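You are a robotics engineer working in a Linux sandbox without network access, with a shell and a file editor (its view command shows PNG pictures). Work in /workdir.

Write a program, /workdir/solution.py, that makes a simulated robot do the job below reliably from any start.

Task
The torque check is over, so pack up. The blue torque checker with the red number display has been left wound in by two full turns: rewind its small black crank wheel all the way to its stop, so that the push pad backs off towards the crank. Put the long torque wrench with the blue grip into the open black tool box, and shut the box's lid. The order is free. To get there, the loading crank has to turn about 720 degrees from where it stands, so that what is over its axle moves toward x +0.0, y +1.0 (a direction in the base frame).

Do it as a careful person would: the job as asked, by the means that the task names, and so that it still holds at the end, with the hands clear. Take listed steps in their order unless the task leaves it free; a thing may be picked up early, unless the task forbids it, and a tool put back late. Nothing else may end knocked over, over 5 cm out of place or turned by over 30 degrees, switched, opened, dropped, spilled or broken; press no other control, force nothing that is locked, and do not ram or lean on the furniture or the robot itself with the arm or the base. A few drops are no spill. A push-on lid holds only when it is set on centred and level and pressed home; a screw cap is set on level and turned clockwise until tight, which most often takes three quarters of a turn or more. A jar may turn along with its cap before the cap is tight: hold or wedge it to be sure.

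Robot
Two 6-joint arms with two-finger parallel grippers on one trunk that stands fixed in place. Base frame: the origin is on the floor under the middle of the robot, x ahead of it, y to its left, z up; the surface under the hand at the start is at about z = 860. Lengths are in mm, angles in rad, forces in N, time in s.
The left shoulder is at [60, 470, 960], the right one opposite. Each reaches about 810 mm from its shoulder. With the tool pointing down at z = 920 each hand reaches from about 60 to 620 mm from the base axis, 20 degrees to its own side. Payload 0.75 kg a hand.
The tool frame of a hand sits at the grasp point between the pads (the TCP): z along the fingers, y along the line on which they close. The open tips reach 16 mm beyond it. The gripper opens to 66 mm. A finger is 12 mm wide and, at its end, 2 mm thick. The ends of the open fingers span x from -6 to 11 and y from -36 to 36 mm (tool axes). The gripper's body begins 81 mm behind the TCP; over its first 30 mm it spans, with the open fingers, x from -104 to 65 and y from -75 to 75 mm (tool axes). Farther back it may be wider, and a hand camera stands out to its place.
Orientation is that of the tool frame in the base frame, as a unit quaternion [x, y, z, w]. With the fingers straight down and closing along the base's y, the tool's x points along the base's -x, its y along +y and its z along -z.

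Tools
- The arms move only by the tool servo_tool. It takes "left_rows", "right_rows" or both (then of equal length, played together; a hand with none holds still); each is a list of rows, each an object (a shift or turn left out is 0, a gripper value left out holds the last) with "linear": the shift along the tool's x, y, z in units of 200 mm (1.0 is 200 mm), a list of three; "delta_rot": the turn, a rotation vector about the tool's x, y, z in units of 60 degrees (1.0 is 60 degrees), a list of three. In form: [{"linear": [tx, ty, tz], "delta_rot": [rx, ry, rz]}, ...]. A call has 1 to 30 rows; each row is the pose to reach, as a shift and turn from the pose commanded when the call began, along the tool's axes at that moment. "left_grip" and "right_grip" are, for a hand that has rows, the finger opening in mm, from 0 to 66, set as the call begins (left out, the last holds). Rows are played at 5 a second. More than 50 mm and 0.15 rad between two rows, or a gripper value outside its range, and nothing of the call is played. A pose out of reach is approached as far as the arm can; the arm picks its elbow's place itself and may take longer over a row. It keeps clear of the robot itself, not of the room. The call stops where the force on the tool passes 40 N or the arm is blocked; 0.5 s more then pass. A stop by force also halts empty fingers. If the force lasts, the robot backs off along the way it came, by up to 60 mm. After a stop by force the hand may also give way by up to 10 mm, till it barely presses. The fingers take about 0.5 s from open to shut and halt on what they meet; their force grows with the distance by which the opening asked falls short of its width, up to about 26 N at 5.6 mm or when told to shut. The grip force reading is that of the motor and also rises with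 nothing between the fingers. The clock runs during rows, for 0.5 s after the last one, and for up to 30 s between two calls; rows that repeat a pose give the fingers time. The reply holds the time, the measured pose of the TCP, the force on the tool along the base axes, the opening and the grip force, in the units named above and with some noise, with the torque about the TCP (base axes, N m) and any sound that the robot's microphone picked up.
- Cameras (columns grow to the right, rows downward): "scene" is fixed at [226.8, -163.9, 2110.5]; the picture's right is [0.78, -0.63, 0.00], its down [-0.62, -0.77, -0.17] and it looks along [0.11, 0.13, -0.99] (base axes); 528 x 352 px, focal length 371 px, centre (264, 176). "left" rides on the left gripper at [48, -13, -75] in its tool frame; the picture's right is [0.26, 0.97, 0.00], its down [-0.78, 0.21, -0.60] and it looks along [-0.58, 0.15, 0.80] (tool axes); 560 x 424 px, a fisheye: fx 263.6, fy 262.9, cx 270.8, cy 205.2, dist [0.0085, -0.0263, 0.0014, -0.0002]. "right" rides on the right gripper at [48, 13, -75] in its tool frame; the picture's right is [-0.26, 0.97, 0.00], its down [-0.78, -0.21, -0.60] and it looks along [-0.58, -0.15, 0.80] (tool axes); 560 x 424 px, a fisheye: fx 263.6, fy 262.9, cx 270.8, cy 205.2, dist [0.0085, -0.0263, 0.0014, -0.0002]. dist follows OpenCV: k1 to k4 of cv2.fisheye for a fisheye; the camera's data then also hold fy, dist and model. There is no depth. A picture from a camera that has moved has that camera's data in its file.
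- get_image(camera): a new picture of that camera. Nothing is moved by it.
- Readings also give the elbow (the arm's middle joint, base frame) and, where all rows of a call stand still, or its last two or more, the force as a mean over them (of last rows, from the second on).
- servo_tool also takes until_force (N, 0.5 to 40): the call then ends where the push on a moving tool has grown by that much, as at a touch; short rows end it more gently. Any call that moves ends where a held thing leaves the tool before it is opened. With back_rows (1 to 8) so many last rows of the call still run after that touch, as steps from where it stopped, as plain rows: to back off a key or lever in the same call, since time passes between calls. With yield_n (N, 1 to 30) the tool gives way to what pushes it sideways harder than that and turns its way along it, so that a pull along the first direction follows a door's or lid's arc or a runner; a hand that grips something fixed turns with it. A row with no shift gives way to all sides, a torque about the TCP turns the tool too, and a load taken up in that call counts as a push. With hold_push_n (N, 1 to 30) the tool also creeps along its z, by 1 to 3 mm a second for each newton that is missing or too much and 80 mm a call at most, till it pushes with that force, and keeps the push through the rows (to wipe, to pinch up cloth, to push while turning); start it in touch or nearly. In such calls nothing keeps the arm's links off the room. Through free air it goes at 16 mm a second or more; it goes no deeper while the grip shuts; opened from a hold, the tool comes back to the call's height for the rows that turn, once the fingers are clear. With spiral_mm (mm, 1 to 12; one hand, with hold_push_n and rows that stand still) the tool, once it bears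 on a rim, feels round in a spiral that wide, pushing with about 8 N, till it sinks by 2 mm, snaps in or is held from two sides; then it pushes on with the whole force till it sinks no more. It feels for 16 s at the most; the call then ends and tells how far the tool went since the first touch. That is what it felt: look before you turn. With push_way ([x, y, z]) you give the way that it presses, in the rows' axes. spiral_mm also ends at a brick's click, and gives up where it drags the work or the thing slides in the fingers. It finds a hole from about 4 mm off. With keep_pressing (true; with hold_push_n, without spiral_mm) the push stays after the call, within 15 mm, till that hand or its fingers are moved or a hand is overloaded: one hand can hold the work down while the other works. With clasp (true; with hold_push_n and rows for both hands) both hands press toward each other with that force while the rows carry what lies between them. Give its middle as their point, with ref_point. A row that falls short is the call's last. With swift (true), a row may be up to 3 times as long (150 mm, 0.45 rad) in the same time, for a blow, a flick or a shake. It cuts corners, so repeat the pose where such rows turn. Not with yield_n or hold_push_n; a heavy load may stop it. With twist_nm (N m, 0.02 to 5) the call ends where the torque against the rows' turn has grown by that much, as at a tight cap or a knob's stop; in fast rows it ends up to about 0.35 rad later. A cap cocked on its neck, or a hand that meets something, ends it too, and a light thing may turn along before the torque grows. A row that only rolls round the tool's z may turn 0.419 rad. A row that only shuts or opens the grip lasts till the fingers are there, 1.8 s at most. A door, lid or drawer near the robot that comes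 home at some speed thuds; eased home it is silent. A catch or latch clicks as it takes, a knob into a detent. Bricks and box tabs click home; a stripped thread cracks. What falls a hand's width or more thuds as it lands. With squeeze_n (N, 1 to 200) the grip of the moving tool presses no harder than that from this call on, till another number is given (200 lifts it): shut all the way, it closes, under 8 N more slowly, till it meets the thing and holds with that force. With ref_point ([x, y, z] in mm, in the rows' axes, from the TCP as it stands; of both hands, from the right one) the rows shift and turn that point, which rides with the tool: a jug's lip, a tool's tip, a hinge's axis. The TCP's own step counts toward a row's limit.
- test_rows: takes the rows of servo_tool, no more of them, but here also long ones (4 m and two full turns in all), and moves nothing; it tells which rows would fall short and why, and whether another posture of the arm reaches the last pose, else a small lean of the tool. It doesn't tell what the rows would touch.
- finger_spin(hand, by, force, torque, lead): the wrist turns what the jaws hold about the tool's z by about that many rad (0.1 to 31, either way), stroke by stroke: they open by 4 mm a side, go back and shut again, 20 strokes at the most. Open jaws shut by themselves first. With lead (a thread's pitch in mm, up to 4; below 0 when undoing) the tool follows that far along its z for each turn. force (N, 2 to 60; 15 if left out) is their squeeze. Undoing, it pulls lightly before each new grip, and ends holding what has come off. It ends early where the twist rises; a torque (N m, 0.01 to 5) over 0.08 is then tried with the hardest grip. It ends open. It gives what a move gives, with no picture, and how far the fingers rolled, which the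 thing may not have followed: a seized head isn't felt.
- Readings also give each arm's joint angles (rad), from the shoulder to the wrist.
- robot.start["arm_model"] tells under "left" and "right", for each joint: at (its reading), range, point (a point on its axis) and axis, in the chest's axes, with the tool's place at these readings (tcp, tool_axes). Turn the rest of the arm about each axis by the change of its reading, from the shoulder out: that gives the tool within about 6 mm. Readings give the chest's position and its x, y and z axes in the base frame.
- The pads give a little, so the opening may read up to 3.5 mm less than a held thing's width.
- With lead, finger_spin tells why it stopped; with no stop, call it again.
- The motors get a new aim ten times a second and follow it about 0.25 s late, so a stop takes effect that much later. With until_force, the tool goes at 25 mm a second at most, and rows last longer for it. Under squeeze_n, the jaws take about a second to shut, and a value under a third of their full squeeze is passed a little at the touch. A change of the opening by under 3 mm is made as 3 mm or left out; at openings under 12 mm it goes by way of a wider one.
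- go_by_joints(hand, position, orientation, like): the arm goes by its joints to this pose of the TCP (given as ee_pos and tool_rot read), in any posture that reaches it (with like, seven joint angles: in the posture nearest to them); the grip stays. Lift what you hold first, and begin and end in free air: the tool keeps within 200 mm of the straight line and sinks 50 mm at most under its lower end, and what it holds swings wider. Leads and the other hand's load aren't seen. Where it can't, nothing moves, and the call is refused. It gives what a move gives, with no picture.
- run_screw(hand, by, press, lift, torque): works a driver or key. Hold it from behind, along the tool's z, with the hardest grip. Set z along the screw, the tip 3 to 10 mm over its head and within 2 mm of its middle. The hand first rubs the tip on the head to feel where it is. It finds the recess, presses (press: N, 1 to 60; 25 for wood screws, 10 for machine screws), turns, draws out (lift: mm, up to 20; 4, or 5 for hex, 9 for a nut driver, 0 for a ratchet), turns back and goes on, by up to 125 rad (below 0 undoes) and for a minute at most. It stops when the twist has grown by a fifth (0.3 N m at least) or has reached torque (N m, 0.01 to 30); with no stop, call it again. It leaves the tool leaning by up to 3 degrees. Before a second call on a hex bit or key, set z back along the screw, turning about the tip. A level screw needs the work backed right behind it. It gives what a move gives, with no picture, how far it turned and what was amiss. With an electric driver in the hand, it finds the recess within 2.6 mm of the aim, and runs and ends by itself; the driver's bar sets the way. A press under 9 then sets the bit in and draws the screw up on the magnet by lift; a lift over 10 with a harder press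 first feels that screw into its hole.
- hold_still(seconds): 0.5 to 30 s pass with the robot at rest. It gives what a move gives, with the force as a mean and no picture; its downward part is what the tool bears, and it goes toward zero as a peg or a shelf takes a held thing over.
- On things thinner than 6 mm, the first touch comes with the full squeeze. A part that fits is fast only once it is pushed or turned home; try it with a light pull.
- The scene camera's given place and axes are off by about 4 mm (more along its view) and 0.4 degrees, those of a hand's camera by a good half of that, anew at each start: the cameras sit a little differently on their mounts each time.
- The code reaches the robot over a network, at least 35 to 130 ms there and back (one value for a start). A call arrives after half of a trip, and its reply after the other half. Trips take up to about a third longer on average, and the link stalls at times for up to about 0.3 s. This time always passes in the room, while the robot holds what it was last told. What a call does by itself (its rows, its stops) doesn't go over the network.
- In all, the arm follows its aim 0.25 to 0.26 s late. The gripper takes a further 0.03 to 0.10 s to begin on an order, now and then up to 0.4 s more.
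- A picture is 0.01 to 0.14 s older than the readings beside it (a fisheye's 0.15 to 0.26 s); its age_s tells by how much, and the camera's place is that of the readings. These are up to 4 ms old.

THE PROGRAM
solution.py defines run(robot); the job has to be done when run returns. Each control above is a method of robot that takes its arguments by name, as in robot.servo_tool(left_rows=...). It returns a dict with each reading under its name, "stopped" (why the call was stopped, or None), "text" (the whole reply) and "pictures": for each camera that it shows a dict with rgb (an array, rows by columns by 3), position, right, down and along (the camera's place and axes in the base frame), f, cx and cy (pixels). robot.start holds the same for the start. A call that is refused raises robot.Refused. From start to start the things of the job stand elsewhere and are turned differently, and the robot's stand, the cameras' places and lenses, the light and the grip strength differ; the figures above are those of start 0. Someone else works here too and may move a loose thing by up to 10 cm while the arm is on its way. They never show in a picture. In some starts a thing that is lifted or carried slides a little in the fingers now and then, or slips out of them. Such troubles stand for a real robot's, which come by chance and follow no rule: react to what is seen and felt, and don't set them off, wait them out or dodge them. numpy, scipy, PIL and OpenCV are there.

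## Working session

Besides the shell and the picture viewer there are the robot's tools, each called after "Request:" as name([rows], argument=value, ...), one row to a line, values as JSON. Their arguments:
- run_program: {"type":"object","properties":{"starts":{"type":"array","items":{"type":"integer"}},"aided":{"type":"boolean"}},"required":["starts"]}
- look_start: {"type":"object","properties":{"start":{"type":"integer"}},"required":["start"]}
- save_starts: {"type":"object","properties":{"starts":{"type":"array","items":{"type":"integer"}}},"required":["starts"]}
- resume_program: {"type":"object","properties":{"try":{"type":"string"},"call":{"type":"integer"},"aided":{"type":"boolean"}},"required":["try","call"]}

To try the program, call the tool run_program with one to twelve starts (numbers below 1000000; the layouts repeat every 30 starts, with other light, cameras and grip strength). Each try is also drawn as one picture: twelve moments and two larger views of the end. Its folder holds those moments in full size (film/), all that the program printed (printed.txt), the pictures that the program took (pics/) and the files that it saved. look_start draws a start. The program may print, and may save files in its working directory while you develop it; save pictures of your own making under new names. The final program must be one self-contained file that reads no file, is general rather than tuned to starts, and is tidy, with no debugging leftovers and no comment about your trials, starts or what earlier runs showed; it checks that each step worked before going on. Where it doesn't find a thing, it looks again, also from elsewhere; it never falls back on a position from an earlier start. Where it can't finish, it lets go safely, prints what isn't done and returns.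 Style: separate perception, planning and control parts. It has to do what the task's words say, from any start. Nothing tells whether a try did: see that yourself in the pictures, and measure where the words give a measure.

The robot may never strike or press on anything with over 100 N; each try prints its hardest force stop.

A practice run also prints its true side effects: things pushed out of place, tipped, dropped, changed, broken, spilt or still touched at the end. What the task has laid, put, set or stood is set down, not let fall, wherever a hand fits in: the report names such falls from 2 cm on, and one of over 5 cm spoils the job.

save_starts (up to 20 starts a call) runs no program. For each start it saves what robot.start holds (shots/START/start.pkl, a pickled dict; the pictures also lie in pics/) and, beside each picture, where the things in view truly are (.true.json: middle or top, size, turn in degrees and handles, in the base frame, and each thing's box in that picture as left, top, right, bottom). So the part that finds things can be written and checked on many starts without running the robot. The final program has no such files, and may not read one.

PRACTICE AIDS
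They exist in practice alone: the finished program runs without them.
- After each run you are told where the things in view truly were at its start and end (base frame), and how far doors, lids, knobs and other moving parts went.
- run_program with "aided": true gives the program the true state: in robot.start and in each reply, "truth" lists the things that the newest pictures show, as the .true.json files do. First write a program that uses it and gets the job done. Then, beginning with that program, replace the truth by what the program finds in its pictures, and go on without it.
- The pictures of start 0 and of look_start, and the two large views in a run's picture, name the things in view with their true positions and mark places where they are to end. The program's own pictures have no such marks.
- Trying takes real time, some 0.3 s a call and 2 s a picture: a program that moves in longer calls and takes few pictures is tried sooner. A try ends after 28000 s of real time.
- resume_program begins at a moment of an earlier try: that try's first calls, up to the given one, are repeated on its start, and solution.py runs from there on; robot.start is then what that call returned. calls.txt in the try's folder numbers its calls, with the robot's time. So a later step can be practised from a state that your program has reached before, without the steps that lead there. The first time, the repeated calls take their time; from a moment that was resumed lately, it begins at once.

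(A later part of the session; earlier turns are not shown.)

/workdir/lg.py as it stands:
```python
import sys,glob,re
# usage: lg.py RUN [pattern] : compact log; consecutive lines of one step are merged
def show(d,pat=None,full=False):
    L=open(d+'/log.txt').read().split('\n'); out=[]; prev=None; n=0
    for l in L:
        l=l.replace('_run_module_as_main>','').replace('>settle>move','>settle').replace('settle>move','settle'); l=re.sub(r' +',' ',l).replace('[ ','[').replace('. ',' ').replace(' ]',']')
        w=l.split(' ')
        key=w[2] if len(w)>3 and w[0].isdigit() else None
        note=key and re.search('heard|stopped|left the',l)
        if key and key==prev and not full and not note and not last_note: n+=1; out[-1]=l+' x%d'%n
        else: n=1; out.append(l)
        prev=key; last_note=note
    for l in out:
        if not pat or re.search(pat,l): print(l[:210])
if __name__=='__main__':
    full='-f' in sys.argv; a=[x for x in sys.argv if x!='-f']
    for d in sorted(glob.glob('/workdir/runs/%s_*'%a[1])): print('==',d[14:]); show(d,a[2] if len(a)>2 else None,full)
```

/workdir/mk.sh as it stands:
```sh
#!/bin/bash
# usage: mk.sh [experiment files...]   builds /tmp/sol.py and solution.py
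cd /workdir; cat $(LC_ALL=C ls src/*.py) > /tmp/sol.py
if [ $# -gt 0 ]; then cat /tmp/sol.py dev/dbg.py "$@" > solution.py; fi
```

Request:
run_program(starts=[212,215,217,220,223,226])

```text
start 212: the program ran to its end; ended at 475 s after 229 calls; force stops 0; side effects: none; picture: runs/048_start212/film.png
truly, at the start (base frame, mm): loading crank middle [508.0, 420.0, 919.0], turned to 720.0 degrees (shut 0.0, open 1080.0); torque wrench middle [420.0, -245.0, 871.0], turned 0.0 degrees; tool box middle [406.0, 97.0, 921.0], turned 85.0 degrees; tool box lid middle [232.0, 111.0, 1077.0], turned to 105.0 degrees (shut 0.0, open 105.0); tool battery middle [550.0, -347.0, 892.0], turned -90.0 degrees; torque checker push pad middle [624.0, 420.0, 919.0], slid to -0.0 (shut 0.0, open 26.0); red rag middle [453.0, -701.0, 861.0], its own corners [[324.0, -638.0, 861.0], [386.0, -825.0, 862.0], [575.0, -763.0, 861.0], [513.0, -576.0, 861.0]], 100% lying open
truly, at the end (base frame, mm): loading crank middle [508.0, 420.0, 919.0], turned to -0.0 degrees (shut 0.0, open 1080.0); tool box middle [406.0, 97.0, 922.0], turned 85.0 degrees; tool box lid middle [407.0, 97.0, 1027.0], turned to -0.0 degrees (shut 0.0, open 105.0); torque checker screw nut middle [568.0, 420.0, 919.0], slid to -0.0 (shut -1.0, open 37.0); torque checker push pad middle [600.0, 420.0, 919.0], slid to -0.0 (shut 0.0, open 26.0); tool battery middle [550.0, -347.0, 892.0], turned -90.0 degrees; red rag middle [453.0, -701.0, 861.0], its own corners [[324.0, -638.0, 861.0], [386.0, -825.0, 862.0], [575.0, -763.0, 861.0], [513.0, -576.0, 861.0]], 100% lying open
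truly, parts that move: loading crank turns from 0 (shut) to 1080 (open) degrees: 720 at the start, -0 to 720 on the way, -0 at the end; tool box lid turns from 0 (shut) to 105 (open) degrees: 105 at the start, -0 to 105 on the way, -0 at the end; torque checker push pad slides from 0 (shut) to 26 (open) mm: -0 at the start, -0 to -0 on the way, -0 at the end; battery charger power switch turns from 0 (shut) to 90 (open) degrees: 0 at the start, 0 to 0 on the way, 0 at the end; thirty millimetre black bolt drawer slides from 0 (shut) to 126 (open) mm: 0 at the start, 0 to 0 on the way, 0 at the end; twelve millimetre black bolt drawer slides from 0 (shut) to 126 (open) mm: 0 at the start, 0 to 0 on the way, 0 at the end; twelve millimetre brass bolt drawer slides from 0 (shut) to 126 (open) mm: 0 at the start, 0 to 0 on the way, 0 at the end; sixteen millimetre brass bolt drawer slides from 0 (shut) to 126 (open) mm: 0 at the start, 0 to 0 on the way, 0 at the end
All done.

start 215: the program ran to its end; ended at 634 s after 261 calls; force stops 5, the hardest at 52 N; side effects: tool box was pushed out of place; wrench was dropped, not set down; torque wrench was let fall 13 cm into its place; picture: runs/048_start215/film.png
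truly, at the start (base frame, mm): loading crank middle [558.0, 420.0, 919.0], turned to 720.0 degrees (shut 0.0, open 1080.0); torque wrench middle [514.0, -233.0, 873.0], turned -168.0 degrees; tool box middle [464.0, 134.0, 921.0], turned -103.0 degrees; tool box lid middle [634.0, 94.0, 1077.0], turned to 105.0 degrees (shut 0.0, open 105.0); tool battery middle [600.0, -341.0, 892.0], turned -90.0 degrees; red rag middle [503.0, -701.0, 861.0], its own corners [[374.0, -638.0, 861.0], [436.0, -825.0, 862.0], [625.0, -763.0, 861.0], [563.0, -576.0, 861.0]], 100% lying open; torque checker push pad middle [674.0, 420.0, 919.0], slid to -0.0 (shut 0.0, open 26.0)
truly, at the end (base frame, mm): loading crank middle [558.0, 424.0, 914.0], turned to 622.6 degrees (shut 0.0, open 1080.0); torque wrench middle [485.0, -49.0, 874.0], turned -130.0 degrees; tool box middle [448.0, 200.0, 921.0], turned -105.0 degrees; tool box lid middle [617.0, 156.0, 1077.0], turned to 105.0 degrees (shut 0.0, open 105.0); tool battery middle [600.0, -341.0, 892.0], turned -90.0 degrees; red rag middle [503.0, -701.0, 861.0], its own corners [[374.0, -638.0, 861.0], [436.0, -825.0, 862.0], [625.0, -763.0, 861.0], [563.0, -576.0, 861.0]], 100% lying open; torque checker push pad middle [671.0, 420.0, 919.0], slid to -0.0 (shut 0.0, open 26.0)
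truly, parts that move: loading crank turns from 0 (shut) to 1080 (open) degrees: 720 at the start, 608.4 to 720.1 on the way, 622.6 at the end; tool box lid turns from 0 (shut) to 105 (open) degrees: 105 at the start, 105 to 105 on the way, 105 at the end; torque checker push pad slides from 0 (shut) to 26 (open) mm: -0 at the start, -0 to -0 on the way, -0 at the end; thirty millimetre black bolt drawer slides from 0 (shut) to 126 (open) mm: 0 at the start, 0 to 0 on the way, 0 at the end; twelve millimetre black bolt drawer slides from 0 (shut) to 126 (open) mm: 0 at the start, 0 to 0 on the way, 0 at the end; twelve millimetre brass bolt drawer slides from 0 (shut) to 126 (open) mm: 0 at the start, 0 to 0 on the way, 0 at the end; thirty millimetre stainless bolt drawer slides from 0 (shut) to 126 (open) mm: 0 at the start, 0 to 0 on the way, 0 at the end; thirty-five millimetre black bolt drawer slides from 0 (shut) to 126 (open) mm: 0 at the start, 0 to 0 on the way, 0 at the end
Trouble: the wrench is not where it was
Trouble: the wrench is not where it was
Trouble: the right arm was stopped: stopped in row 11 (right hand): the held thing left the tool; the commanded pose is now the measured one
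Trouble: no hand has the room and reach to move the wrench
Trouble: no hand has the room and reach to move the wrench
Trouble: no hand has the room and reach to move the wrench
Trouble: no hand has the room and reach to move the wrench
Trouble: no hand has the room and reach to move the wrench
Trouble: no hand has the room and reach to move the wrench
Trouble: no hand has the room and reach to move the wrench
Trouble: no hand has the room and reach to move the wrench
Trouble: no hand has the room and reach to move the wrench
Trouble: the crank's wheel is not in the fingers
Trouble: the crank's wheel is not in the fingers
Trouble: the crank's wheel is not in the fingers
Trouble: the crank's wheel is not in the fingers
Trouble: the crank's wheel is not in the fingers
Trouble: the crank's wheel is not in the fingers
Trouble: the crank's wheel is not in the fingers
Trouble: the crank's wheel is not in the fingers
Not done: the wrench is not laid in the box; the lid of the box is not shut and latched; the crank is not wound back to its stop

start 217: the program ran to its end; ended at 469 s after 243 calls; force stops 0; side effects: none; picture: runs/048_start217/film.png
truly, at the start (base frame, mm): loading crank middle [508.0, 420.0, 919.0], turned to 720.0 degrees (shut 0.0, open 1080.0); torque wrench middle [465.0, -382.0, 873.0], turned 166.0 degrees; tool box middle [395.0, -60.0, 921.0], turned -97.0 degrees; tool box lid middle [568.0, -81.0, 1077.0], turned to 105.0 degrees (shut 0.0, open 105.0); tool battery middle [550.0, -490.0, 892.0], turned -90.0 degrees; torque checker push pad middle [624.0, 420.0, 919.0], slid to -0.0 (shut 0.0, open 26.0); red rag middle [453.0, -701.0, 861.0], its own corners [[324.0, -638.0, 861.0], [386.0, -825.0, 862.0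], [575.0, -763.0, 861.0], [513.0, -576.0, 861.0]], 100% lying open
truly, at the end (base frame, mm): loading crank middle [508.0, 420.0, 919.0], turned to -0.0 degrees (shut 0.0, open 1080.0); tool box middle [395.0, -60.0, 922.0], turned -97.0 degrees; tool box lid middle [394.0, -60.0, 1027.0], turned to -0.0 degrees (shut 0.0, open 105.0); torque checker screw nut middle [568.0, 420.0, 919.0], slid to -0.0 (shut -1.0, open 37.0); tool battery middle [550.0, -490.0, 892.0], turned -90.0 degrees; torque checker push pad middle [600.0, 420.0, 919.0], slid to -0.0 (shut 0.0, open 26.0); red rag middle [453.0, -701.0, 861.0], its own corners [[324.0, -638.0, 861.0], [386.0, -825.0, 862.0], [575.0, -763.0, 861.0], [513.0, -576.0, 861.0]], 100% lying open
truly, parts that move: loading crank turns from 0 (shut) to 1080 (open) degrees: 720 at the start, -0 to 720 on the way, -0 at the end; tool box lid turns from 0 (shut) to 105 (open) degrees: 105 at the start, -0 to 105 on the way, -0 at the end; torque checker push pad slides from 0 (shut) to 26 (open) mm: -0 at the start, -0 to -0 on the way, -0 at the end; thirty millimetre black bolt drawer slides from 0 (shut) to 126 (open) mm: 0 at the start, 0 to 0 on the way, 0 at the end; thirty-five millimetre black bolt drawer slides from 0 (shut) to 126 (open) mm: 0 at the start, 0 to 0 on the way, 0 at the end; twelve millimetre black bolt drawer slides from 0 (shut) to 126 (open) mm: 0 at the start, 0 to 0 on the way, 0 at the end; sixteen millimetre black bolt drawer slides from 0 (shut) to 126 (open) mm: 0 at the start, 0 to 0 on the way, 0 at the end; twelve millimetre brass bolt drawer slides from 0 (shut) to 126 (open) mm: 0 at the start, 0 to 0 on the way, 0 at the end
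All done.

start 220: the program ran to its end; ended at 485 s after 230 calls; force stops 0; side effects: none; picture: runs/048_start220/film.png
truly, at the start (base frame, mm): loading crank middle [558.0, 370.0, 919.0], turned to 720.0 degrees (shut 0.0, open 1080.0); torque wrench middle [546.0, -415.0, 873.0], turned -175.0 degrees; tool box middle [470.0, -84.0, 921.0], turned 79.0 degrees; tool box lid middle [299.0, -50.0, 1077.0], turned to 105.0 degrees (shut 0.0, open 105.0); tool battery middle [600.0, -493.0, 892.0], turned -90.0 degrees
truly, at the end (base frame, mm): loading crank middle [558.0, 370.0, 919.0], turned to 0.0 degrees (shut 0.0, open 1080.0); torque wrench middle [458.0, -87.0, 877.0], turned -104.0 degrees; tool box middle [470.0, -84.0, 922.0], turned 79.0 degrees; tool box lid middle [471.0, -84.0, 1027.0], turned to -0.0 degrees (shut 0.0, open 105.0); tool battery middle [600.0, -493.0, 892.0], turned -90.0 degrees; torque checker screw nut middle [619.0, 370.0, 919.0], slid to 0.0 (shut -1.0, open 37.0); torque checker push pad middle [650.0, 370.0, 919.0], slid to -0.0 (shut 0.0, open 26.0)
truly, parts that move: loading crank turns from 0 (shut) to 1080 (open) degrees: 720 at the start, -0 to 720 on the way, 0 at the end; tool box lid turns from 0 (shut) to 105 (open) degrees: 105 at the start, -0 to 105 on the way, -0 at the end; thirty millimetre black bolt drawer slides from 0 (shut) to 126 (open) mm: 0 at the start, 0 to 0 on the way, 0 at the end; twelve millimetre black bolt drawer slides from 0 (shut) to 126 (open) mm: 0 at the start, 0 to 0 on the way, 0 at the end; thirty-five millimetre black bolt drawer slides from 0 (shut) to 126 (open) mm: 0 at the start, 0 to 0 on the way, 0 at the end; battery charger power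 switch turns from 0 (shut) to 90 (open) degrees: -0 at the start, -0 to 0.4 on the way, 0.4 at the end; twelve millimetre brass bolt drawer slides from 0 (shut) to 126 (open) mm: 0 at the start, 0 to 0 on the way, 0 at the end; sixteen millimetre black bolt drawer slides from 0 (shut) to 126 (open) mm: 0 at the start, 0 to 0 on the way, 0 at the end
All done.

start 223: the program ran to its end; ended at 494 s after 239 calls; force stops 0; side effects: none; picture: runs/048_start223/film.png
truly, at the start (base frame, mm): loading crank middle [508.0, 420.0, 919.0], turned to 720.0 degrees (shut 0.0, open 1080.0); torque wrench middle [456.0, -342.0, 873.0], turned 179.0 degrees; tool box middle [411.0, 2.0, 921.0], turned -86.0 degrees; tool box lid middle [585.0, 14.0, 1077.0], turned to 105.0 degrees (shut 0.0, open 105.0); tool battery middle [550.0, -451.0, 892.0], turned -90.0 degrees; torque checker push pad middle [624.0, 420.0, 919.0], slid to -0.0 (shut 0.0, open 26.0); red rag middle [453.0, -701.0, 861.0], its own corners [[324.0, -638.0, 861.0], [386.0, -825.0, 862.0], [575.0, -763.0, 861.0], [513.0, -576.0, 861.0]], 100% lying open
truly, at the end (base frame, mm): loading crank middle [508.0, 420.0, 919.0], turned to 0.0 degrees (shut 0.0, open 1080.0); torque wrench middle [420.0, 3.0, 877.0], turned -88.0 degrees; tool box middle [411.0, 2.0, 922.0], turned -86.0 degrees; tool box lid middle [410.0, 2.0, 1027.0], turned to -0.0 degrees (shut 0.0, open 105.0); torque checker screw nut middle [569.0, 420.0, 919.0], slid to 0.0 (shut -1.0, open 37.0); tool battery middle [550.0, -451.0, 892.0], turned -90.0 degrees; torque checker push pad middle [600.0, 420.0, 919.0], slid to -0.0 (shut 0.0, open 26.0); red rag middle [453.0, -701.0, 861.0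], its own corners [[324.0, -638.0, 861.0], [386.0, -825.0, 862.0], [575.0, -763.0, 861.0], [513.0, -576.0, 861.0]], 100% lying open
truly, parts that move: loading crank turns from 0 (shut) to 1080 (open) degrees: 720 at the start, -0 to 720 on the way, 0 at the end; tool box lid turns from 0 (shut) to 105 (open) degrees: 105 at the start, -0 to 105 on the way, -0 at the end; torque checker push pad slides from 0 (shut) to 26 (open) mm: -0 at the start, -0 to -0 on the way, -0 at the end; thirty millimetre black bolt drawer slides from 0 (shut) to 126 (open) mm: 0 at the start, 0 to 0 on the way, 0 at the end; twelve millimetre black bolt drawer slides from 0 (shut) to 126 (open) mm: 0 at the start, 0 to 0 on the way, 0 at the end; twelve millimetre brass bolt drawer slides from 0 (shut) to 126 (open) mm: 0 at the start, 0 to 0 on the way, 0 at the end; thirty-five millimetre black bolt drawer slides from 0 (shut) to 126 (open) mm: 0 at the start, 0 to 0 on the way, 0 at the end; sixteen millimetre black bolt drawer slides from 0 (shut) to 126 (open) mm: 0 at the start, 0 to 0 on the way, 0 at the end
Trouble: the wrench is not where it was
All done.

start 226: the program ran to its end; ended at 686 s after 400 calls; force stops 0; side effects: none; picture: runs/048_start226/film.png
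truly, at the start (base frame, mm): loading crank middle [508.0, 420.0, 919.0], turned to 720.0 degrees (shut 0.0, open 1080.0); torque wrench middle [497.0, -413.0, 873.0], turned 4.0 degrees; tool box middle [456.0, -112.0, 921.0], turned -35.0 degrees; tool box lid middle [556.0, 31.0, 1077.0], turned to 105.0 degrees (shut 0.0, open 105.0); tool battery middle [550.0, -497.0, 892.0], turned -90.0 degrees; red rag middle [453.0, -701.0, 861.0], its own corners [[324.0, -638.0, 861.0], [386.0, -825.0, 862.0], [575.0, -763.0, 861.0], [513.0, -576.0, 861.0]], 100% lying open; torque checker push pad middle [624.0, 420.0, 919.0], slid to -0.0 (shut 0.0, open 26.0)
truly, at the end (base frame, mm): loading crank middle [508.0, 420.0, 919.0], turned to 0.0 degrees (shut 0.0, open 1080.0); tool box middle [456.0, -112.0, 922.0], turned -35.0 degrees; tool box lid middle [455.0, -113.0, 1027.0], turned to -0.0 degrees (shut 0.0, open 105.0); torque checker screw nut middle [569.0, 420.0, 919.0], slid to 0.0 (shut -1.0, open 37.0); tool battery middle [550.0, -497.0, 892.0], turned -90.0 degrees; torque checker push pad middle [600.0, 420.0, 919.0], slid to -0.0 (shut 0.0, open 26.0); red rag middle [453.0, -701.0, 861.0], its own corners [[324.0, -638.0, 861.0], [386.0, -825.0, 862.0], [575.0, -763.0, 861.0], [513.0, -576.0, 861.0]], 100% lying open
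truly, parts that move: loading crank turns from 0 (shut) to 1080 (open) degrees: 720 at the start, -0 to 720 on the way, 0 at the end; tool box lid turns from 0 (shut) to 105 (open) degrees: 105 at the start, -0 to 105 on the way, -0 at the end; torque checker push pad slides from 0 (shut) to 26 (open) mm: -0 at the start, -0 to -0 on the way, -0 at the end; thirty-five millimetre black bolt drawer slides from 0 (shut) to 126 (open) mm: 0 at the start, 0 to 0 on the way, 0 at the end; thirty millimetre black bolt drawer slides from 0 (shut) to 126 (open) mm: 0 at the start, 0 to 0 on the way, 0 at the end; sixteen millimetre black bolt drawer slides from 0 (shut) to 126 (open) mm: 0 at the start, 0 to 0 on the way, 0 at the end; twelve millimetre black bolt drawer slides from 0 (shut) to 126 (open) mm: 0 at the start, 0 to 0 on the way, 0 at the end; sixteen millimetre brass bolt drawer slides from 0 (shut) to 126 (open) mm: 0 at the start, 0 to 0 on the way, 0 at the end
Trouble: the right arm was stopped: stopped in row 10 (right hand): the held thing left the tool; the commanded pose is now the measured one
Trouble: the right arm was stopped: stopped in row 10 (right hand): the held thing left the tool; the commanded pose is now the measured one
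Trouble: the right arm was stopped: stopped in row 5 (right hand): the held thing left the tool; the commanded pose is now the measured one
All done.
```

View /workdir/runs/048_start215/film.png

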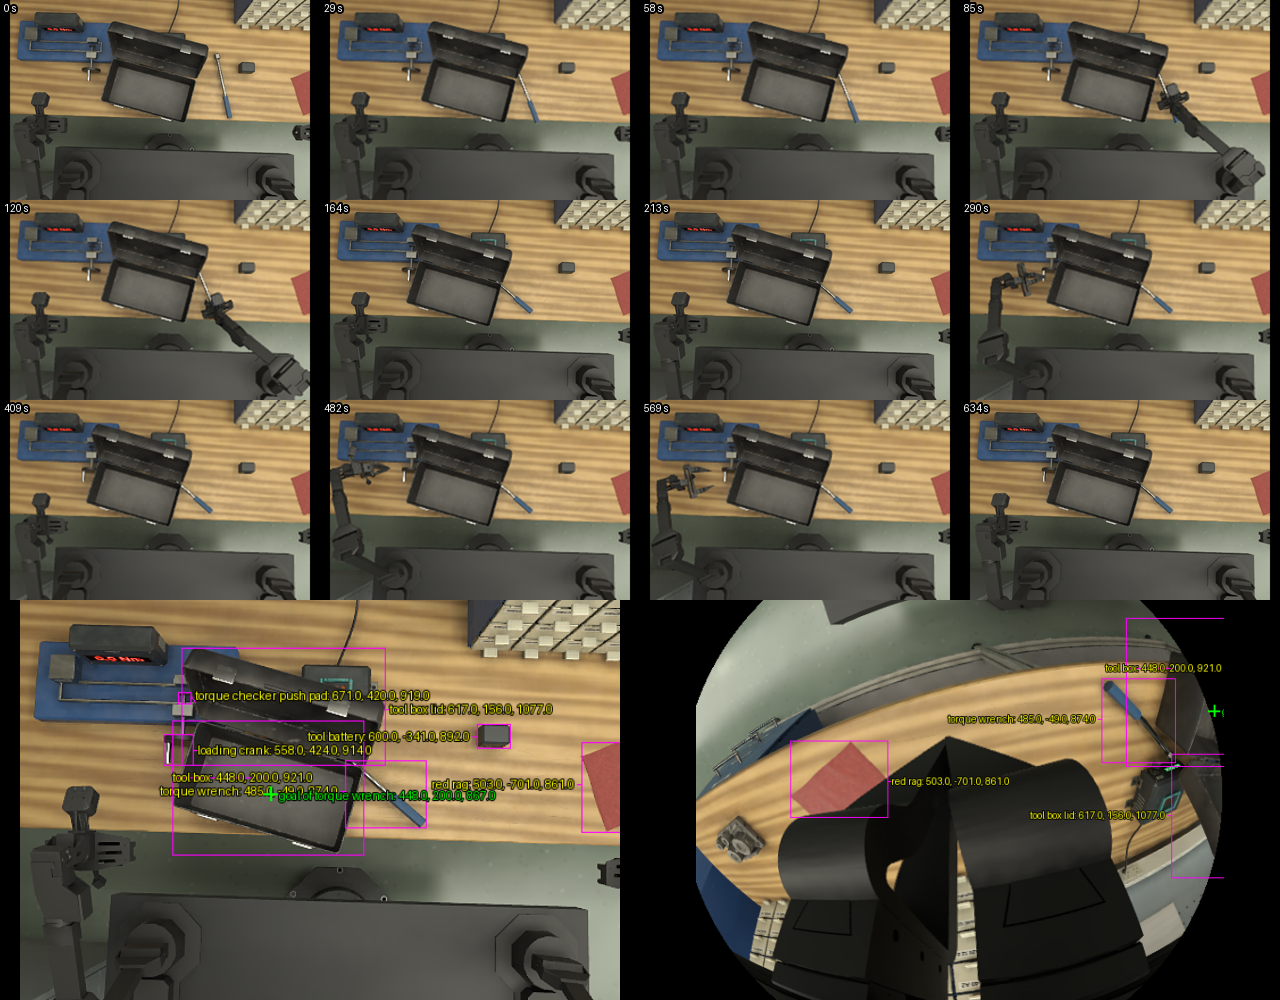

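```bash
cd /workdir/runs/048_start215 && ls . pics film | head -120; sed -n 1,130p calls.txt | cut -c1-220
```

```text
.:
calls.txt
film
film.png
pics
printed.txt
solution.py

film:
00_0s.png
01_29s.png
02_58s.png
03_85s.png
04_120s.png
05_164s.png
06_213s.png
07_290s.png
08_409s.png
09_482s.png
10_569s.png
11_634s.png

pics:
000_left.json
000_left.png
000_right.json
000_right.png
000_scene.json
000_scene.png
001_scene.json
001_scene.png
005_scene.json
005_scene.png
008_scene.json
008_scene.png
011_scene.json
011_scene.png
015_scene.json
015_scene.png
018_scene.json
018_scene.png
022_scene.json
022_scene.png
025_scene.json
025_scene.png
026_right.json
026_right.png
093_right.json
093_right.png
095_right.json
095_right.png
099_scene.json
099_scene.png
100_scene.json
100_scene.png
101_scene.json
101_scene.png
102_scene.json
102_scene.png
103_scene.json
103_scene.png
104_scene.json
104_scene.png
105_scene.json
105_scene.png
106_scene.json
106_scene.png
107_scene.json
107_scene.png
108_scene.json
108_scene.png
109_scene.json
109_scene.png
113_left.json
113_left.png
129_left.json
129_left.png
143_left.json
143_left.png
160_left.json
160_left.png
177_left.json
177_left.png
194_left.json
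194_left.png
207_left.json
207_left.png
223_left.json
223_left.png
240_left.json
240_left.png
258_left.json
258_left.png
270_left.json
270_left.png
287_left.json
287_left.png
1 0.1 s get_image
2 11.6 s servo_tool
3 14.9 s servo_tool
4 15.0 s get_image
5 20.6 s servo_tool
6 20.7 s get_image
7 28.6 s servo_tool
8 28.7 s get_image
9 36.7 s servo_tool
10 40.5 s servo_tool
11 40.6 s get_image
12 49.2 s servo_tool
13 49.3 s get_image
14 58.2 s servo_tool
15 62.1 s servo_tool
16 62.2 s get_image
17 68.2 s servo_tool
18 68.3 s get_image
19 73.9 s get_image
20 75.5 s servo_tool
21 77.1 s servo_tool
22 78.3 s servo_tool
23 79.1 s servo_tool
24 79.9 s servo_tool
25 80.7 s servo_tool
26 81.6 s servo_tool
27 82.4 s servo_tool
28 83.2 s servo_tool
29 84.0 s servo_tool
30 84.8 s servo_tool
31 86.4 s servo_tool
32 87.2 s servo_tool
33 88.0 s servo_tool
34 89.0 s servo_tool
35 90.6 s servo_tool
36 92.2 s servo_tool
37 93.6 s servo_tool
38 95.2 s servo_tool
39 96.0 s servo_tool
40 96.8 s servo_tool
41 97.6 s servo_tool
42 98.4 s servo_tool
43 100.0 s servo_tool
44 101.6 s servo_tool
45 102.6 s servo_tool
46 104.1 s servo_tool
47 104.9 s servo_tool
48 105.7 s servo_tool
49 106.5 s servo_tool
50 107.3 s servo_tool
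51 108.9 s servo_tool
52 110.7 s servo_tool
53 111.7 s servo_tool
54 113.4 s servo_tool
55 114.2 s servo_tool
56 115.0 s servo_tool
57 115.7 s servo_tool
58 117.4 s servo_tool
59 119.0 s servo_tool
60 119.8 s servo_tool
61 121.3 s servo_tool
62 122.1 s servo_tool
63 123.0 s servo_tool
64 123.8 s servo_tool
65 124.6 s servo_tool
66 126.2 s servo_tool
67 127.8 s servo_tool
68 129.2 s servo_tool
69 130.8 s servo_tool
70 131.6 s servo_tool
71 132.3 s servo_tool
72 133.1 s servo_tool
73 133.9 s servo_tool
74 135.5 s servo_tool
75 135.6 s get_image
76 138.2 s servo_tool
77 138.3 s get_image
78 141.9 s servo_tool
79 146.2 s servo_tool
80 146.2 s get_image
81 154.6 s get_image
82 163.7 s get_image
83 170.6 s get_image
84 178.7 s get_image
85 186.7 s get_image
86 194.3 s get_image
87 203.4 s get_image
88 212.5 s get_image
89 221.8 s get_image
90 230.5 s get_image
91 238.6 s servo_tool
92 242.7 s servo_tool
93 242.8 s get_image
94 248.8 s servo_tool
95 253.8 s servo_tool
96 257.0 s servo_tool
97 257.8 s servo_tool
98 260.0 s servo_tool
99 261.4 s servo_tool
100 262.5 s servo_tool
101 263.7 s servo_tool
102 264.5 s servo_tool
103 266.1 s servo_tool
104 268.7 s servo_tool
105 270.3 s servo_tool
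106 275.0 s servo_tool
107 275.1 s get_image
108 281.6 s servo_tool
109 284.9 s servo_tool
110 287.2 s servo_tool
111 288.4 s servo_tool
112 289.6 s servo_tool
113 290.8 s servo_tool
114 292.0 s servo_tool
115 293.2 s servo_tool
116 294.1 s servo_tool
117 295.9 s servo_tool
118 297.7 s servo_tool
119 301.7 s servo_tool
120 301.8 s get_image
121 308.7 s servo_tool
122 312.4 s servo_tool
123 314.8 s servo_tool
124 315.6 s servo_tool
125 316.4 s servo_tool
126 319.0 s servo_tool
127 319.7 s servo_tool
128 320.7 s servo_tool
129 322.5 s servo_tool
130 328.0 s servo_tool
```

```bash
cd /workdir && cat mont.py | head -30; python - <<'E'
from PIL import Image
d='runs/048_start215/pics/'
fs=['011_scene','018_scene','025_scene','026_right','093_right','095_right']
W=Image.new('RGB',(1680,424*2))
for i,f in enumerate(fs):
    W.paste(Image.open(d+f+'.png'),((i%3)*560,(i//3)*424))
W.save('v/m.png')
E
cat dev/dbg.py; cat dev/none.py; ls dev
```

```text
import sys,cv2,numpy as np
def mont(files,cols,out,scale=1.0,labels=None):
    ims=[cv2.imread(f) if isinstance(f,str) else f for f in files]
    ims=[cv2.resize(i,None,fx=scale,fy=scale,interpolation=cv2.INTER_CUBIC if scale>1 else cv2.INTER_AREA) for i in ims]
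    h=max(i.shape[0] for i in ims); w=max(i.shape[1] for i in ims)
    rows=(len(ims)+cols-1)//cols
    M=np.zeros((rows*h,cols*w,3),np.uint8)
    for k,i in enumerate(ims):
        r,c=divmod(k,cols); M[r*h:r*h+i.shape[0],c*w:c*w+i.shape[1]]=i
        if labels: cv2.putText(M,str(labels[k]),(c*w+4,r*h+18),0,0.6,(0,255,255),2)
    cv2.imwrite(out,M)
if __name__=='__main__':
    mont(sys.argv[4:],int(sys.argv[2]),sys.argv[1],float(sys.argv[3]),[f.split('/')[-1][:-4] for f in sys.argv[4:]])


# ---------------- development logging (not part of the final program) ----------------
import sys, traceback
np.set_printoptions(precision=1,suppress=True,linewidth=250)
_LOG=open('log.txt','w')
_print=print
def log(*a): _print(*a,file=_LOG,flush=True)
KNOWN={}; NCALL=[0]
def _note(rep):
    t=rep.get('truth')
    if t:
        if isinstance(t,dict): t=t.get('things',t)
        KNOWN.update({x['name']:x for x in t})
def _state(arm):
    if not KNOWN: return ''
    w=KNOWN.get('torque wrench'); b=KNOWN.get('tool box'); l=KNOWN.get('tool box lid'); c=KNOWN.get('loading crank')
    s=''
    if w: s+=' W%s %.0f/%.0f p%.0f'%([int(v) for v in w['centre']],w['yaw'],w['tilt'],np.degrees(np.arcsin(np.clip((w['foot_top_z'][1]-w['foot_top_z'][0]-27)/332,0,1))))
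    if b: s+=' B%s %.0f L%.1f'%([int(v) for v in b['centre'][:2]],b['yaw'],l['now'] if l else -1)
    if c and arm.side=='left' and np.linalg.norm(arm.pose[:3,3]-c['pivot'])<150: s=' C%.1f peg%s'%(720-c['now'],carry(np.linalg.inv(arm.pose),np.array(c['handles'],float))[0])
    return s
_p=Arm._play
def _play(self,commands,**o):
    NCALL[0]+=1
    if NCALL[0]>520: raise SystemExit
    r=_p(self,commands,**o); _note(self.reading); R=self.reading
    st=[f.name for f in traceback.extract_stack()[:-1] if f.name not in('run','_run','_run_module_as_main','is_done','carry_out','work','attempt','_attempt','follow','<module>','_run_code','_run_module_code','run_path','main')][-3:]
    ex=[l for l in R['text'].split('\n') if not l.startswith(('left','right','chest','time_s','stops so far'))]
    log('%.0f'%R['time_s'],self.side[0],'>'.join(st),len(commands),self.pose[:3,3],'o%.1f'%self.opening,'F',np.array(R[self.side+'_force']).round().astype(int),'e%.2f'%self.kin.elbow_bend(self.joints),_state(self),*[e[:90] for e in ex])
    return r
Arm._play=_play
import pickle
_LAGS=open('lags.pkl','wb'); _at=Arm.attempt
def _attempt(self,poses,*a,**k):
    q0=self.joints; r=_at(self,poses,*a,**k)
    st=[f.name for f in traceback.extract_stack()[:-1]][-5:]
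    pickle.dump((self.side,st,r,q0,self.kin.joints(np.array(poses)),self.kin.joints(self.commanded),self.joints,self.sense.copy(),self.opening,self.pose,np.array(self.reading[self.side+'_force'])),_LAGS); _LAGS.flush()
    return r
Arm.attempt=_attempt
_LAST=[None]
_bf=best_fit
def best_fit(*a):
    f=_bf(*a); _LAST.append(f); return f
def _wrap(name):
    fn=globals()[name]
    def g(*a,**k):
        if name=='plan_pick' and traceback.extract_stack()[-2].name=='plan_sliding': return fn(*a,**k)
        del _LAST[:]; r=fn(*a,**k); fits=['w%.0f q%.2f %s'%(f.weight,f.quality,'' if f.values is None or name.startswith('find') else np.array2string(f.values,precision=2)) for f in _LAST]
        d=r
        if isinstance(r,(Box,Wrench,Checker)): d='%s %.1f %s'%(r.pose[:3,3],np.degrees(heading(r.pose)),'lid %.0f'%np.degrees(r.lid) if isinstance(r,Box) else '')
        elif name=='sight_crank' and r: d='%s a%.0f true %s'%(r[0].pose[:3,3],np.degrees(r[1]),KNOWN.get('loading crank',{}).get('pivot'))
        elif name=='held_wrench_droop': d='%.0f'%np.degrees(r)
        elif name=='plan_cranking': d='%.0f %s %s'%(r[0],r[1],np.degrees(r[2]))
        elif name in('plan_pick',) and r[1]: d='%.0f %s z%s x%s'%(r[0],r[1],np.array2string(r[2][:3,2],precision=2),r[2][:3,0])
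        elif name=='plan_sliding': d='%.0f %s'%(r[0],r[1] and (r[1],r[2][0][:3,3],r[2][0][:3,2],r[2][1]))
        elif name.startswith('plan') and r[1]: d='%.0f %s %s z%s'%(r[0],r[1],r[2][[0,-1],:3,3].round().tolist(),r[2][0,:3,2])
        log('  #',name,d,*fits); return r
    globals()[name]=g
for _n in 'find_box find_checker find_wrench sight_crank sight_lying_wrench held_wrench_offset held_wrench_droop plan_pick plan_sliding plan_tipping plan_pressing plan_cranking'.split(): _wrap(_n)
def print(*a): _print(*a); log('!!',*a)
_run=run
def run(robot):
    _note(robot.start); _run(robot)

cam.py
dbg.py
kin.py
lib0.py
mk_carry.py
none.py
offl.py
scenes.py
t_161.py
t_189.py
t_41.py
t_a.py
t_b.py
t_bend.py
t_blank.py
t_box.py
t_boxq.py
t_c.py
t_cal.py
t_cal2.py
t_cal3.py
t_cal4.py
t_chk.py
t_col.py
t_crank.py
t_d.py
t_dbg.py
t_find.py
t_find2.py
t_grey.py
t_grey2.py
t_half.py
t_held.py
t_held2.py
t_held3.py
t_held4.py
t_held5.py
t_held6.py
t_in.py
t_in2.py
t_lag.py
t_lint.py
t_look.py
t_look2.py
t_marg.py
t_off.py
t_phantom.py
t_pl5.py
t_pl9.py
t_plan.py
t_probe.py
t_rand.py
t_reg.py
t_shut.py
t_shut2.py
t_shut3.py
t_shut4.py
t_sight.py
t_slip.py
t_still.py
t_weak.py
t_wr.py
t_x.py
t_x2.py
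t_zoom.py
x_back.py
x_bal.py
x_crank.py
x_fr.py
x_fr2.py
x_hold.py
x_in.py
x_lay.py
x_lid.py
x_rim.py
x_shut.py
x_views.py
```

View /workdir/v/m.png

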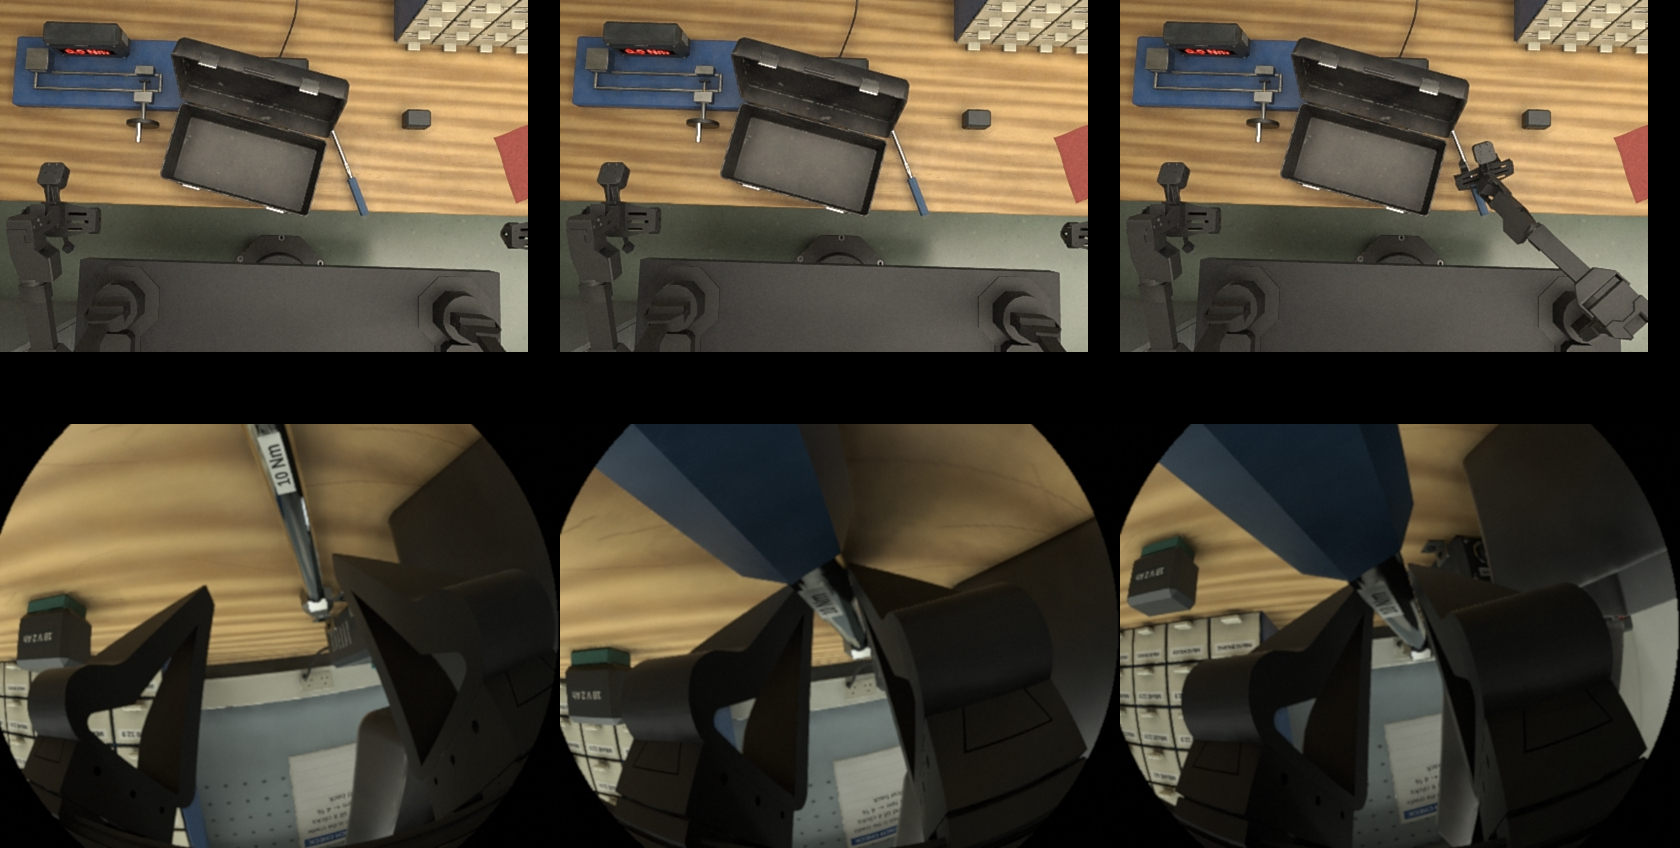

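```bash
cd /workdir && ./mk.sh dev/none.py && grep -n "def clearance" -A62 src/d_planning.py
```

```text
104:def clearance(kin, q, hand, solids):
105-    """Least distance between the arm at joint angles (..., 6) and the solids."""
106-    centres, radii = arm_spheres(kin, q, hand)
107-    flat = centres.reshape(-1, 3).astype(np.float32)
108-    least = np.full(len(flat), np.inf, np.float32)
109-    for pose, half in solids:
110-        pose = pose.astype(np.float32)
111-        beyond = np.maximum(np.abs((flat - pose[:3, 3]) @ pose[:3, :3]) - half.astype(np.float32), 0)
112-        least = np.minimum(least, np.einsum("ij,ij->i", beyond, beyond))
113-    return (np.sqrt(least).reshape(centres.shape[:-1]) - radii).min(-1)
114-
115-
116-def room(kin, poses, hand, solids):
117-    """Rates paths (n, k, 4, 4) by their least clearance, less a charge near the joints' limits.
118-
119-    `solids` holds one list of obstacles for each of the k steps. Paths that can't be followed get -inf.
120-    """
121-    q = kin.joints(poses)
122-    slack = kin.slack(q).min(-1)
123-    usable = (slack > 0.03) & (np.abs(np.diff(q, axis=1)).max((1, 2), initial=0) < 1.0)
124-    rating = np.full(len(poses), -np.inf)
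125-    if usable.any():
126-        gaps = np.min([clearance(kin, q[usable, k], hand, around) for k, around in enumerate(solids)], 0)
127-        rating[usable] = np.minimum(gaps, 28) - 80 * np.maximum(0.22 - slack[usable], 0)
128-    return rating
129-
130-
131-SWAY = np.array([1, 1, 1, 0.5, 0.5, 0.4])
132-
133-
134-def joint_line(start, end, step=0.05):
135-    return np.linspace(start, end, 2 + int((np.abs(end - start) * SWAY).max() / step))[1:]
136-
137-
138-def plan_route(kin, start, goal, hand, solids):
139-    """Joint angles along a way through free air, found by growing random trees from both ends."""
140-    rng = np.random.default_rng(0)
141-    ends = np.array([start, goal])
142-    end_gaps = clearance(kin, ends, hand, solids)
143-    least_slack = min(0.12, kin.slack(ends).min() - 0.01)
144-
145-    def free(q, wanted):
146-        """Tells where the arm has room and a bent elbow; near the way's ends, as much as they have will do."""
147-        from_ends = (np.abs(q[:, None] - ends) * SWAY).max(-1)
148-        least_gap = np.minimum(wanted, (end_gaps - 3 + 60 * from_ends).min(-1))
149-        least_bend = np.minimum(0.95, (kin.elbow_bend(ends) - 0.03 + 0.2 * from_ends).min(-1))
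150-        return ((clearance(kin, q, hand, solids) >= least_gap) & (kin.elbow_bend(q) >= least_bend)
151-                & (kin.slack(q) >= least_slack))
152-
153-    def grow(tree, target, wanted):
154-        """Extends a tree (a list of ways from its root) towards the target and returns the new way."""
155-        way = tree[np.argmin(np.linalg.norm((np.array([way[-1] for way in tree]) - target) * SWAY, axis=1))]
156-        line = joint_line(way[-1], target)
157-        for q in line[np.cumprod(free(line, wanted)) > 0]:
158-            way = way + [q]
159-            tree.append(way)
160-        return way
161-
162-    def straightened(way, wanted):
163-        route, here = [], 0
164-        while here < len(way) - 1:
165-            there = next((k for k in range(len(way) - 1, here + 1, -1)
166-                          if free(joint_line(way[here], way[k]), wanted).all()), here + 1)
```

Request:
run_program(starts=[215], aided=true)

```text
start 215: the program ran to its end; ended at 580 s after 243 calls; force stops 0; side effects: none; picture: runs/049_start215/film.png
truly, at the start (base frame, mm): loading crank middle [558.0, 420.0, 919.0], turned to 720.0 degrees (shut 0.0, open 1080.0); torque wrench middle [514.0, -233.0, 873.0], turned -168.0 degrees; tool box middle [464.0, 134.0, 921.0], turned -103.0 degrees; tool box lid middle [634.0, 94.0, 1077.0], turned to 105.0 degrees (shut 0.0, open 105.0); tool battery middle [600.0, -341.0, 892.0], turned -90.0 degrees; red rag middle [503.0, -701.0, 861.0], its own corners [[374.0, -638.0, 861.0], [436.0, -825.0, 862.0], [625.0, -763.0, 861.0], [563.0, -576.0, 861.0]], 100% lying open; torque checker push pad middle [674.0, 420.0, 919.0], slid to -0.0 (shut 0.0, open 26.0)
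truly, at the end (base frame, mm): loading crank middle [558.0, 420.0, 919.0], turned to 0.0 degrees (shut 0.0, open 1080.0); tool box middle [464.0, 134.0, 922.0], turned -103.0 degrees; tool box lid middle [463.0, 134.0, 1027.0], turned to -0.0 degrees (shut 0.0, open 105.0); torque checker screw nut middle [619.0, 420.0, 919.0], slid to 0.0 (shut -1.0, open 37.0); tool battery middle [600.0, -341.0, 892.0], turned -90.0 degrees; torque checker push pad middle [650.0, 420.0, 919.0], slid to -0.0 (shut 0.0, open 26.0); red rag middle [503.0, -701.0, 861.0], its own corners [[374.0, -638.0, 861.0], [436.0, -825.0, 862.0], [625.0, -763.0, 861.0], [563.0, -576.0, 861.0]], 100% lying open
truly, parts that move: loading crank turns from 0 (shut) to 1080 (open) degrees: 720 at the start, -0 to 720 on the way, 0 at the end; tool box lid turns from 0 (shut) to 105 (open) degrees: 105 at the start, -0 to 105 on the way, -0 at the end; torque checker push pad slides from 0 (shut) to 26 (open) mm: -0 at the start, -0 to -0 on the way, -0 at the end; thirty millimetre black bolt drawer slides from 0 (shut) to 126 (open) mm: 0 at the start, 0 to 0 on the way, 0 at the end; twelve millimetre black bolt drawer slides from 0 (shut) to 126 (open) mm: 0 at the start, 0 to 0 on the way, 0 at the end; twelve millimetre brass bolt drawer slides from 0 (shut) to 126 (open) mm: 0 at the start, 0 to 0 on the way, 0 at the end; thirty millimetre stainless bolt drawer slides from 0 (shut) to 126 (open) mm: 0 at the start, 0 to 0 on the way, 0 at the end; thirty-five millimetre black bolt drawer slides from 0 (shut) to 126 (open) mm: 0 at the start, 0 to 0 on the way, 0 at the end
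All done.
```

```bash
cd /workdir && cat dev/offl.py; sed -n 1,60p dev/t_189.py; python lg.py 49 | sed -n 1,140p | cut -c1-200 | grep -E "#|!!|travel|lift"
```

```text
import sys,pickle,json,time; sys.path.insert(0,'/tmp'); sys.path.insert(0,'/workdir/dev')
import numpy as np
from sol import *
from cam import truth_of
np.set_printoptions(precision=2,suppress=True,linewidth=220)
def things(th):
    lid=th['tool box lid']; c=np.array(th['tool box']['centre'])
    box=Box(flat_pose(c[0],c[1],BENCH,rad(th['tool box']['yaw'])),rad(lid['now']))
    w=th['torque wrench']; wr=Wrench(flat_pose(*w['centre'],rad(w['yaw'])))
    ch=Checker(frame(th['loading crank']['pivot']))
    return box,wr,ch
def start(s): return pickle.load(open(f'/workdir/shots/{s}/start.pkl','rb'))
def kins_of(st):
    kins={s:Kinematics(st['arm_model'][s],np.array(st['chest position'])) for s in('left','right')}
    q={s:kins[s].joints(frame(st[s+'_ee_pos'],Rotation.from_quat(st[s+'_tool_rot']).as_matrix())) for s in kins}
    return kins,q
other={'left':'right','right':'left'}
import cv2
from cam import load,gamma
sys.path.insert(0,'/workdir'); from mont import mont
NOSPH=np.zeros((0,4))
def robot_spheres(st):
    kins,q=kins_of(st)
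    return np.vstack([np.column_stack(arm_spheres(kins[s],q[s],hand_spheres(66,True))) for s in kins])
def overlay(view,model,values,k=2.5,size=(400,400),centre=None,g=0.7):
    poses=model.poses(np.array(values,float)); solids=model.solids(np.array(values,float)); inv=np.linalg.inv(view.pose)
    pts=[]
    for pose,o in zip(poses,model.outlines):
        o=view.unhidden(pose,o,solids)
        if not len(o): continue
        c,w=view.agreement(pose[None],o,1.2)
        p=carry(inv@pose,o['at']); R=(inv@pose)[:3,:3]; n=unit(np.cross(o['along']@R.T,p)); n*=np.where((n*(o['out']@R.T)).sum(1)<0,-1,1)[:,None]
        u=np.stack(view.pixels(p+n*o['radius'][:,None]),-1); m=w[0]>0
        pts+=list(zip(u[m],c[0][m]))
    if centre is None: a=np.array([p[0] for p in pts]); centre=(a.min(0)+a.max(0))/2
    M=np.array([[k,0,size[0]/2-centre[0]*k],[0,k,size[1]/2-centre[1]*k]])
    im=gamma(cv2.warpAffine(np.ascontiguousarray(view.picture['rgb'][:,:,::-1]),M,size,flags=cv2.INTER_CUBIC),g)
    for u,c in pts:
        v=M@[u[0],u[1],1]; cv2.circle(im,(int(v[0]*16),int(v[1]*16)),24,(0,255,0) if c>0.3 else (0,255,255) if c>0 else (0,0,255),-1,cv2.LINE_AA,4)
    return im
def wrist_view(path,side,opening):
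    p=load(path); cam=frame(p['position'],np.column_stack([p[k] for k in('right','down','along')]))
    sg=-1 if side=='left' else 1
    inT=frame((48,13*sg,-75),Rotation.from_matrix(np.column_stack([(-0.26*sg,0.97,0),(-0.78,-0.21*sg,-0.60),(-0.58,-0.15*sg,0.80)])).as_matrix())
    tool=cam@np.linalg.inv(inT); f=finger_spheres(opening)
    return View(p,np.column_stack([carry(tool,f[:,:3]),f[:,3]])),tool
from offl import *
import glob
fs=sorted(glob.glob('/workdir/runs/046_start189/pics/*right.png'))[1:]
W=[(436.5,-109.2,176.1),(437.6,-105.9,174.5),(441.1,-97.7,173.2),(442.7,-91.1,172.8),(446,-86,172.5)]
ims=[]
for i in (1,4):
    v,tool=wrist_view(fs[i],'right',50); w=Wrench(flat_pose(*W[i][:2],873,rad(W[i][2])))
    m=WrenchModel(COOL,base=w.pose); offsets, turns = np.arange(-36, 37, 6), rad(np.arange(-12, 13, 3))
    g=likely_guesses(v,m,lattice(offsets, offsets, [0], turns, turns[1::3]), (6, 6, 1, rad(3), 1), 4)
    f=best_fit(v,m,g,(8,8,0,.05,.06)); print(f, carry(np.linalg.inv(w.pose),np.array([v.pose[:3,3],tool[:3,3]])))
    ims.append(overlay(v,m,f.values,k=1.3,size=(640,540),centre=(280,212),g=0.8))
cv2.imwrite('/tmp/a.png',np.hstack(ims))
```

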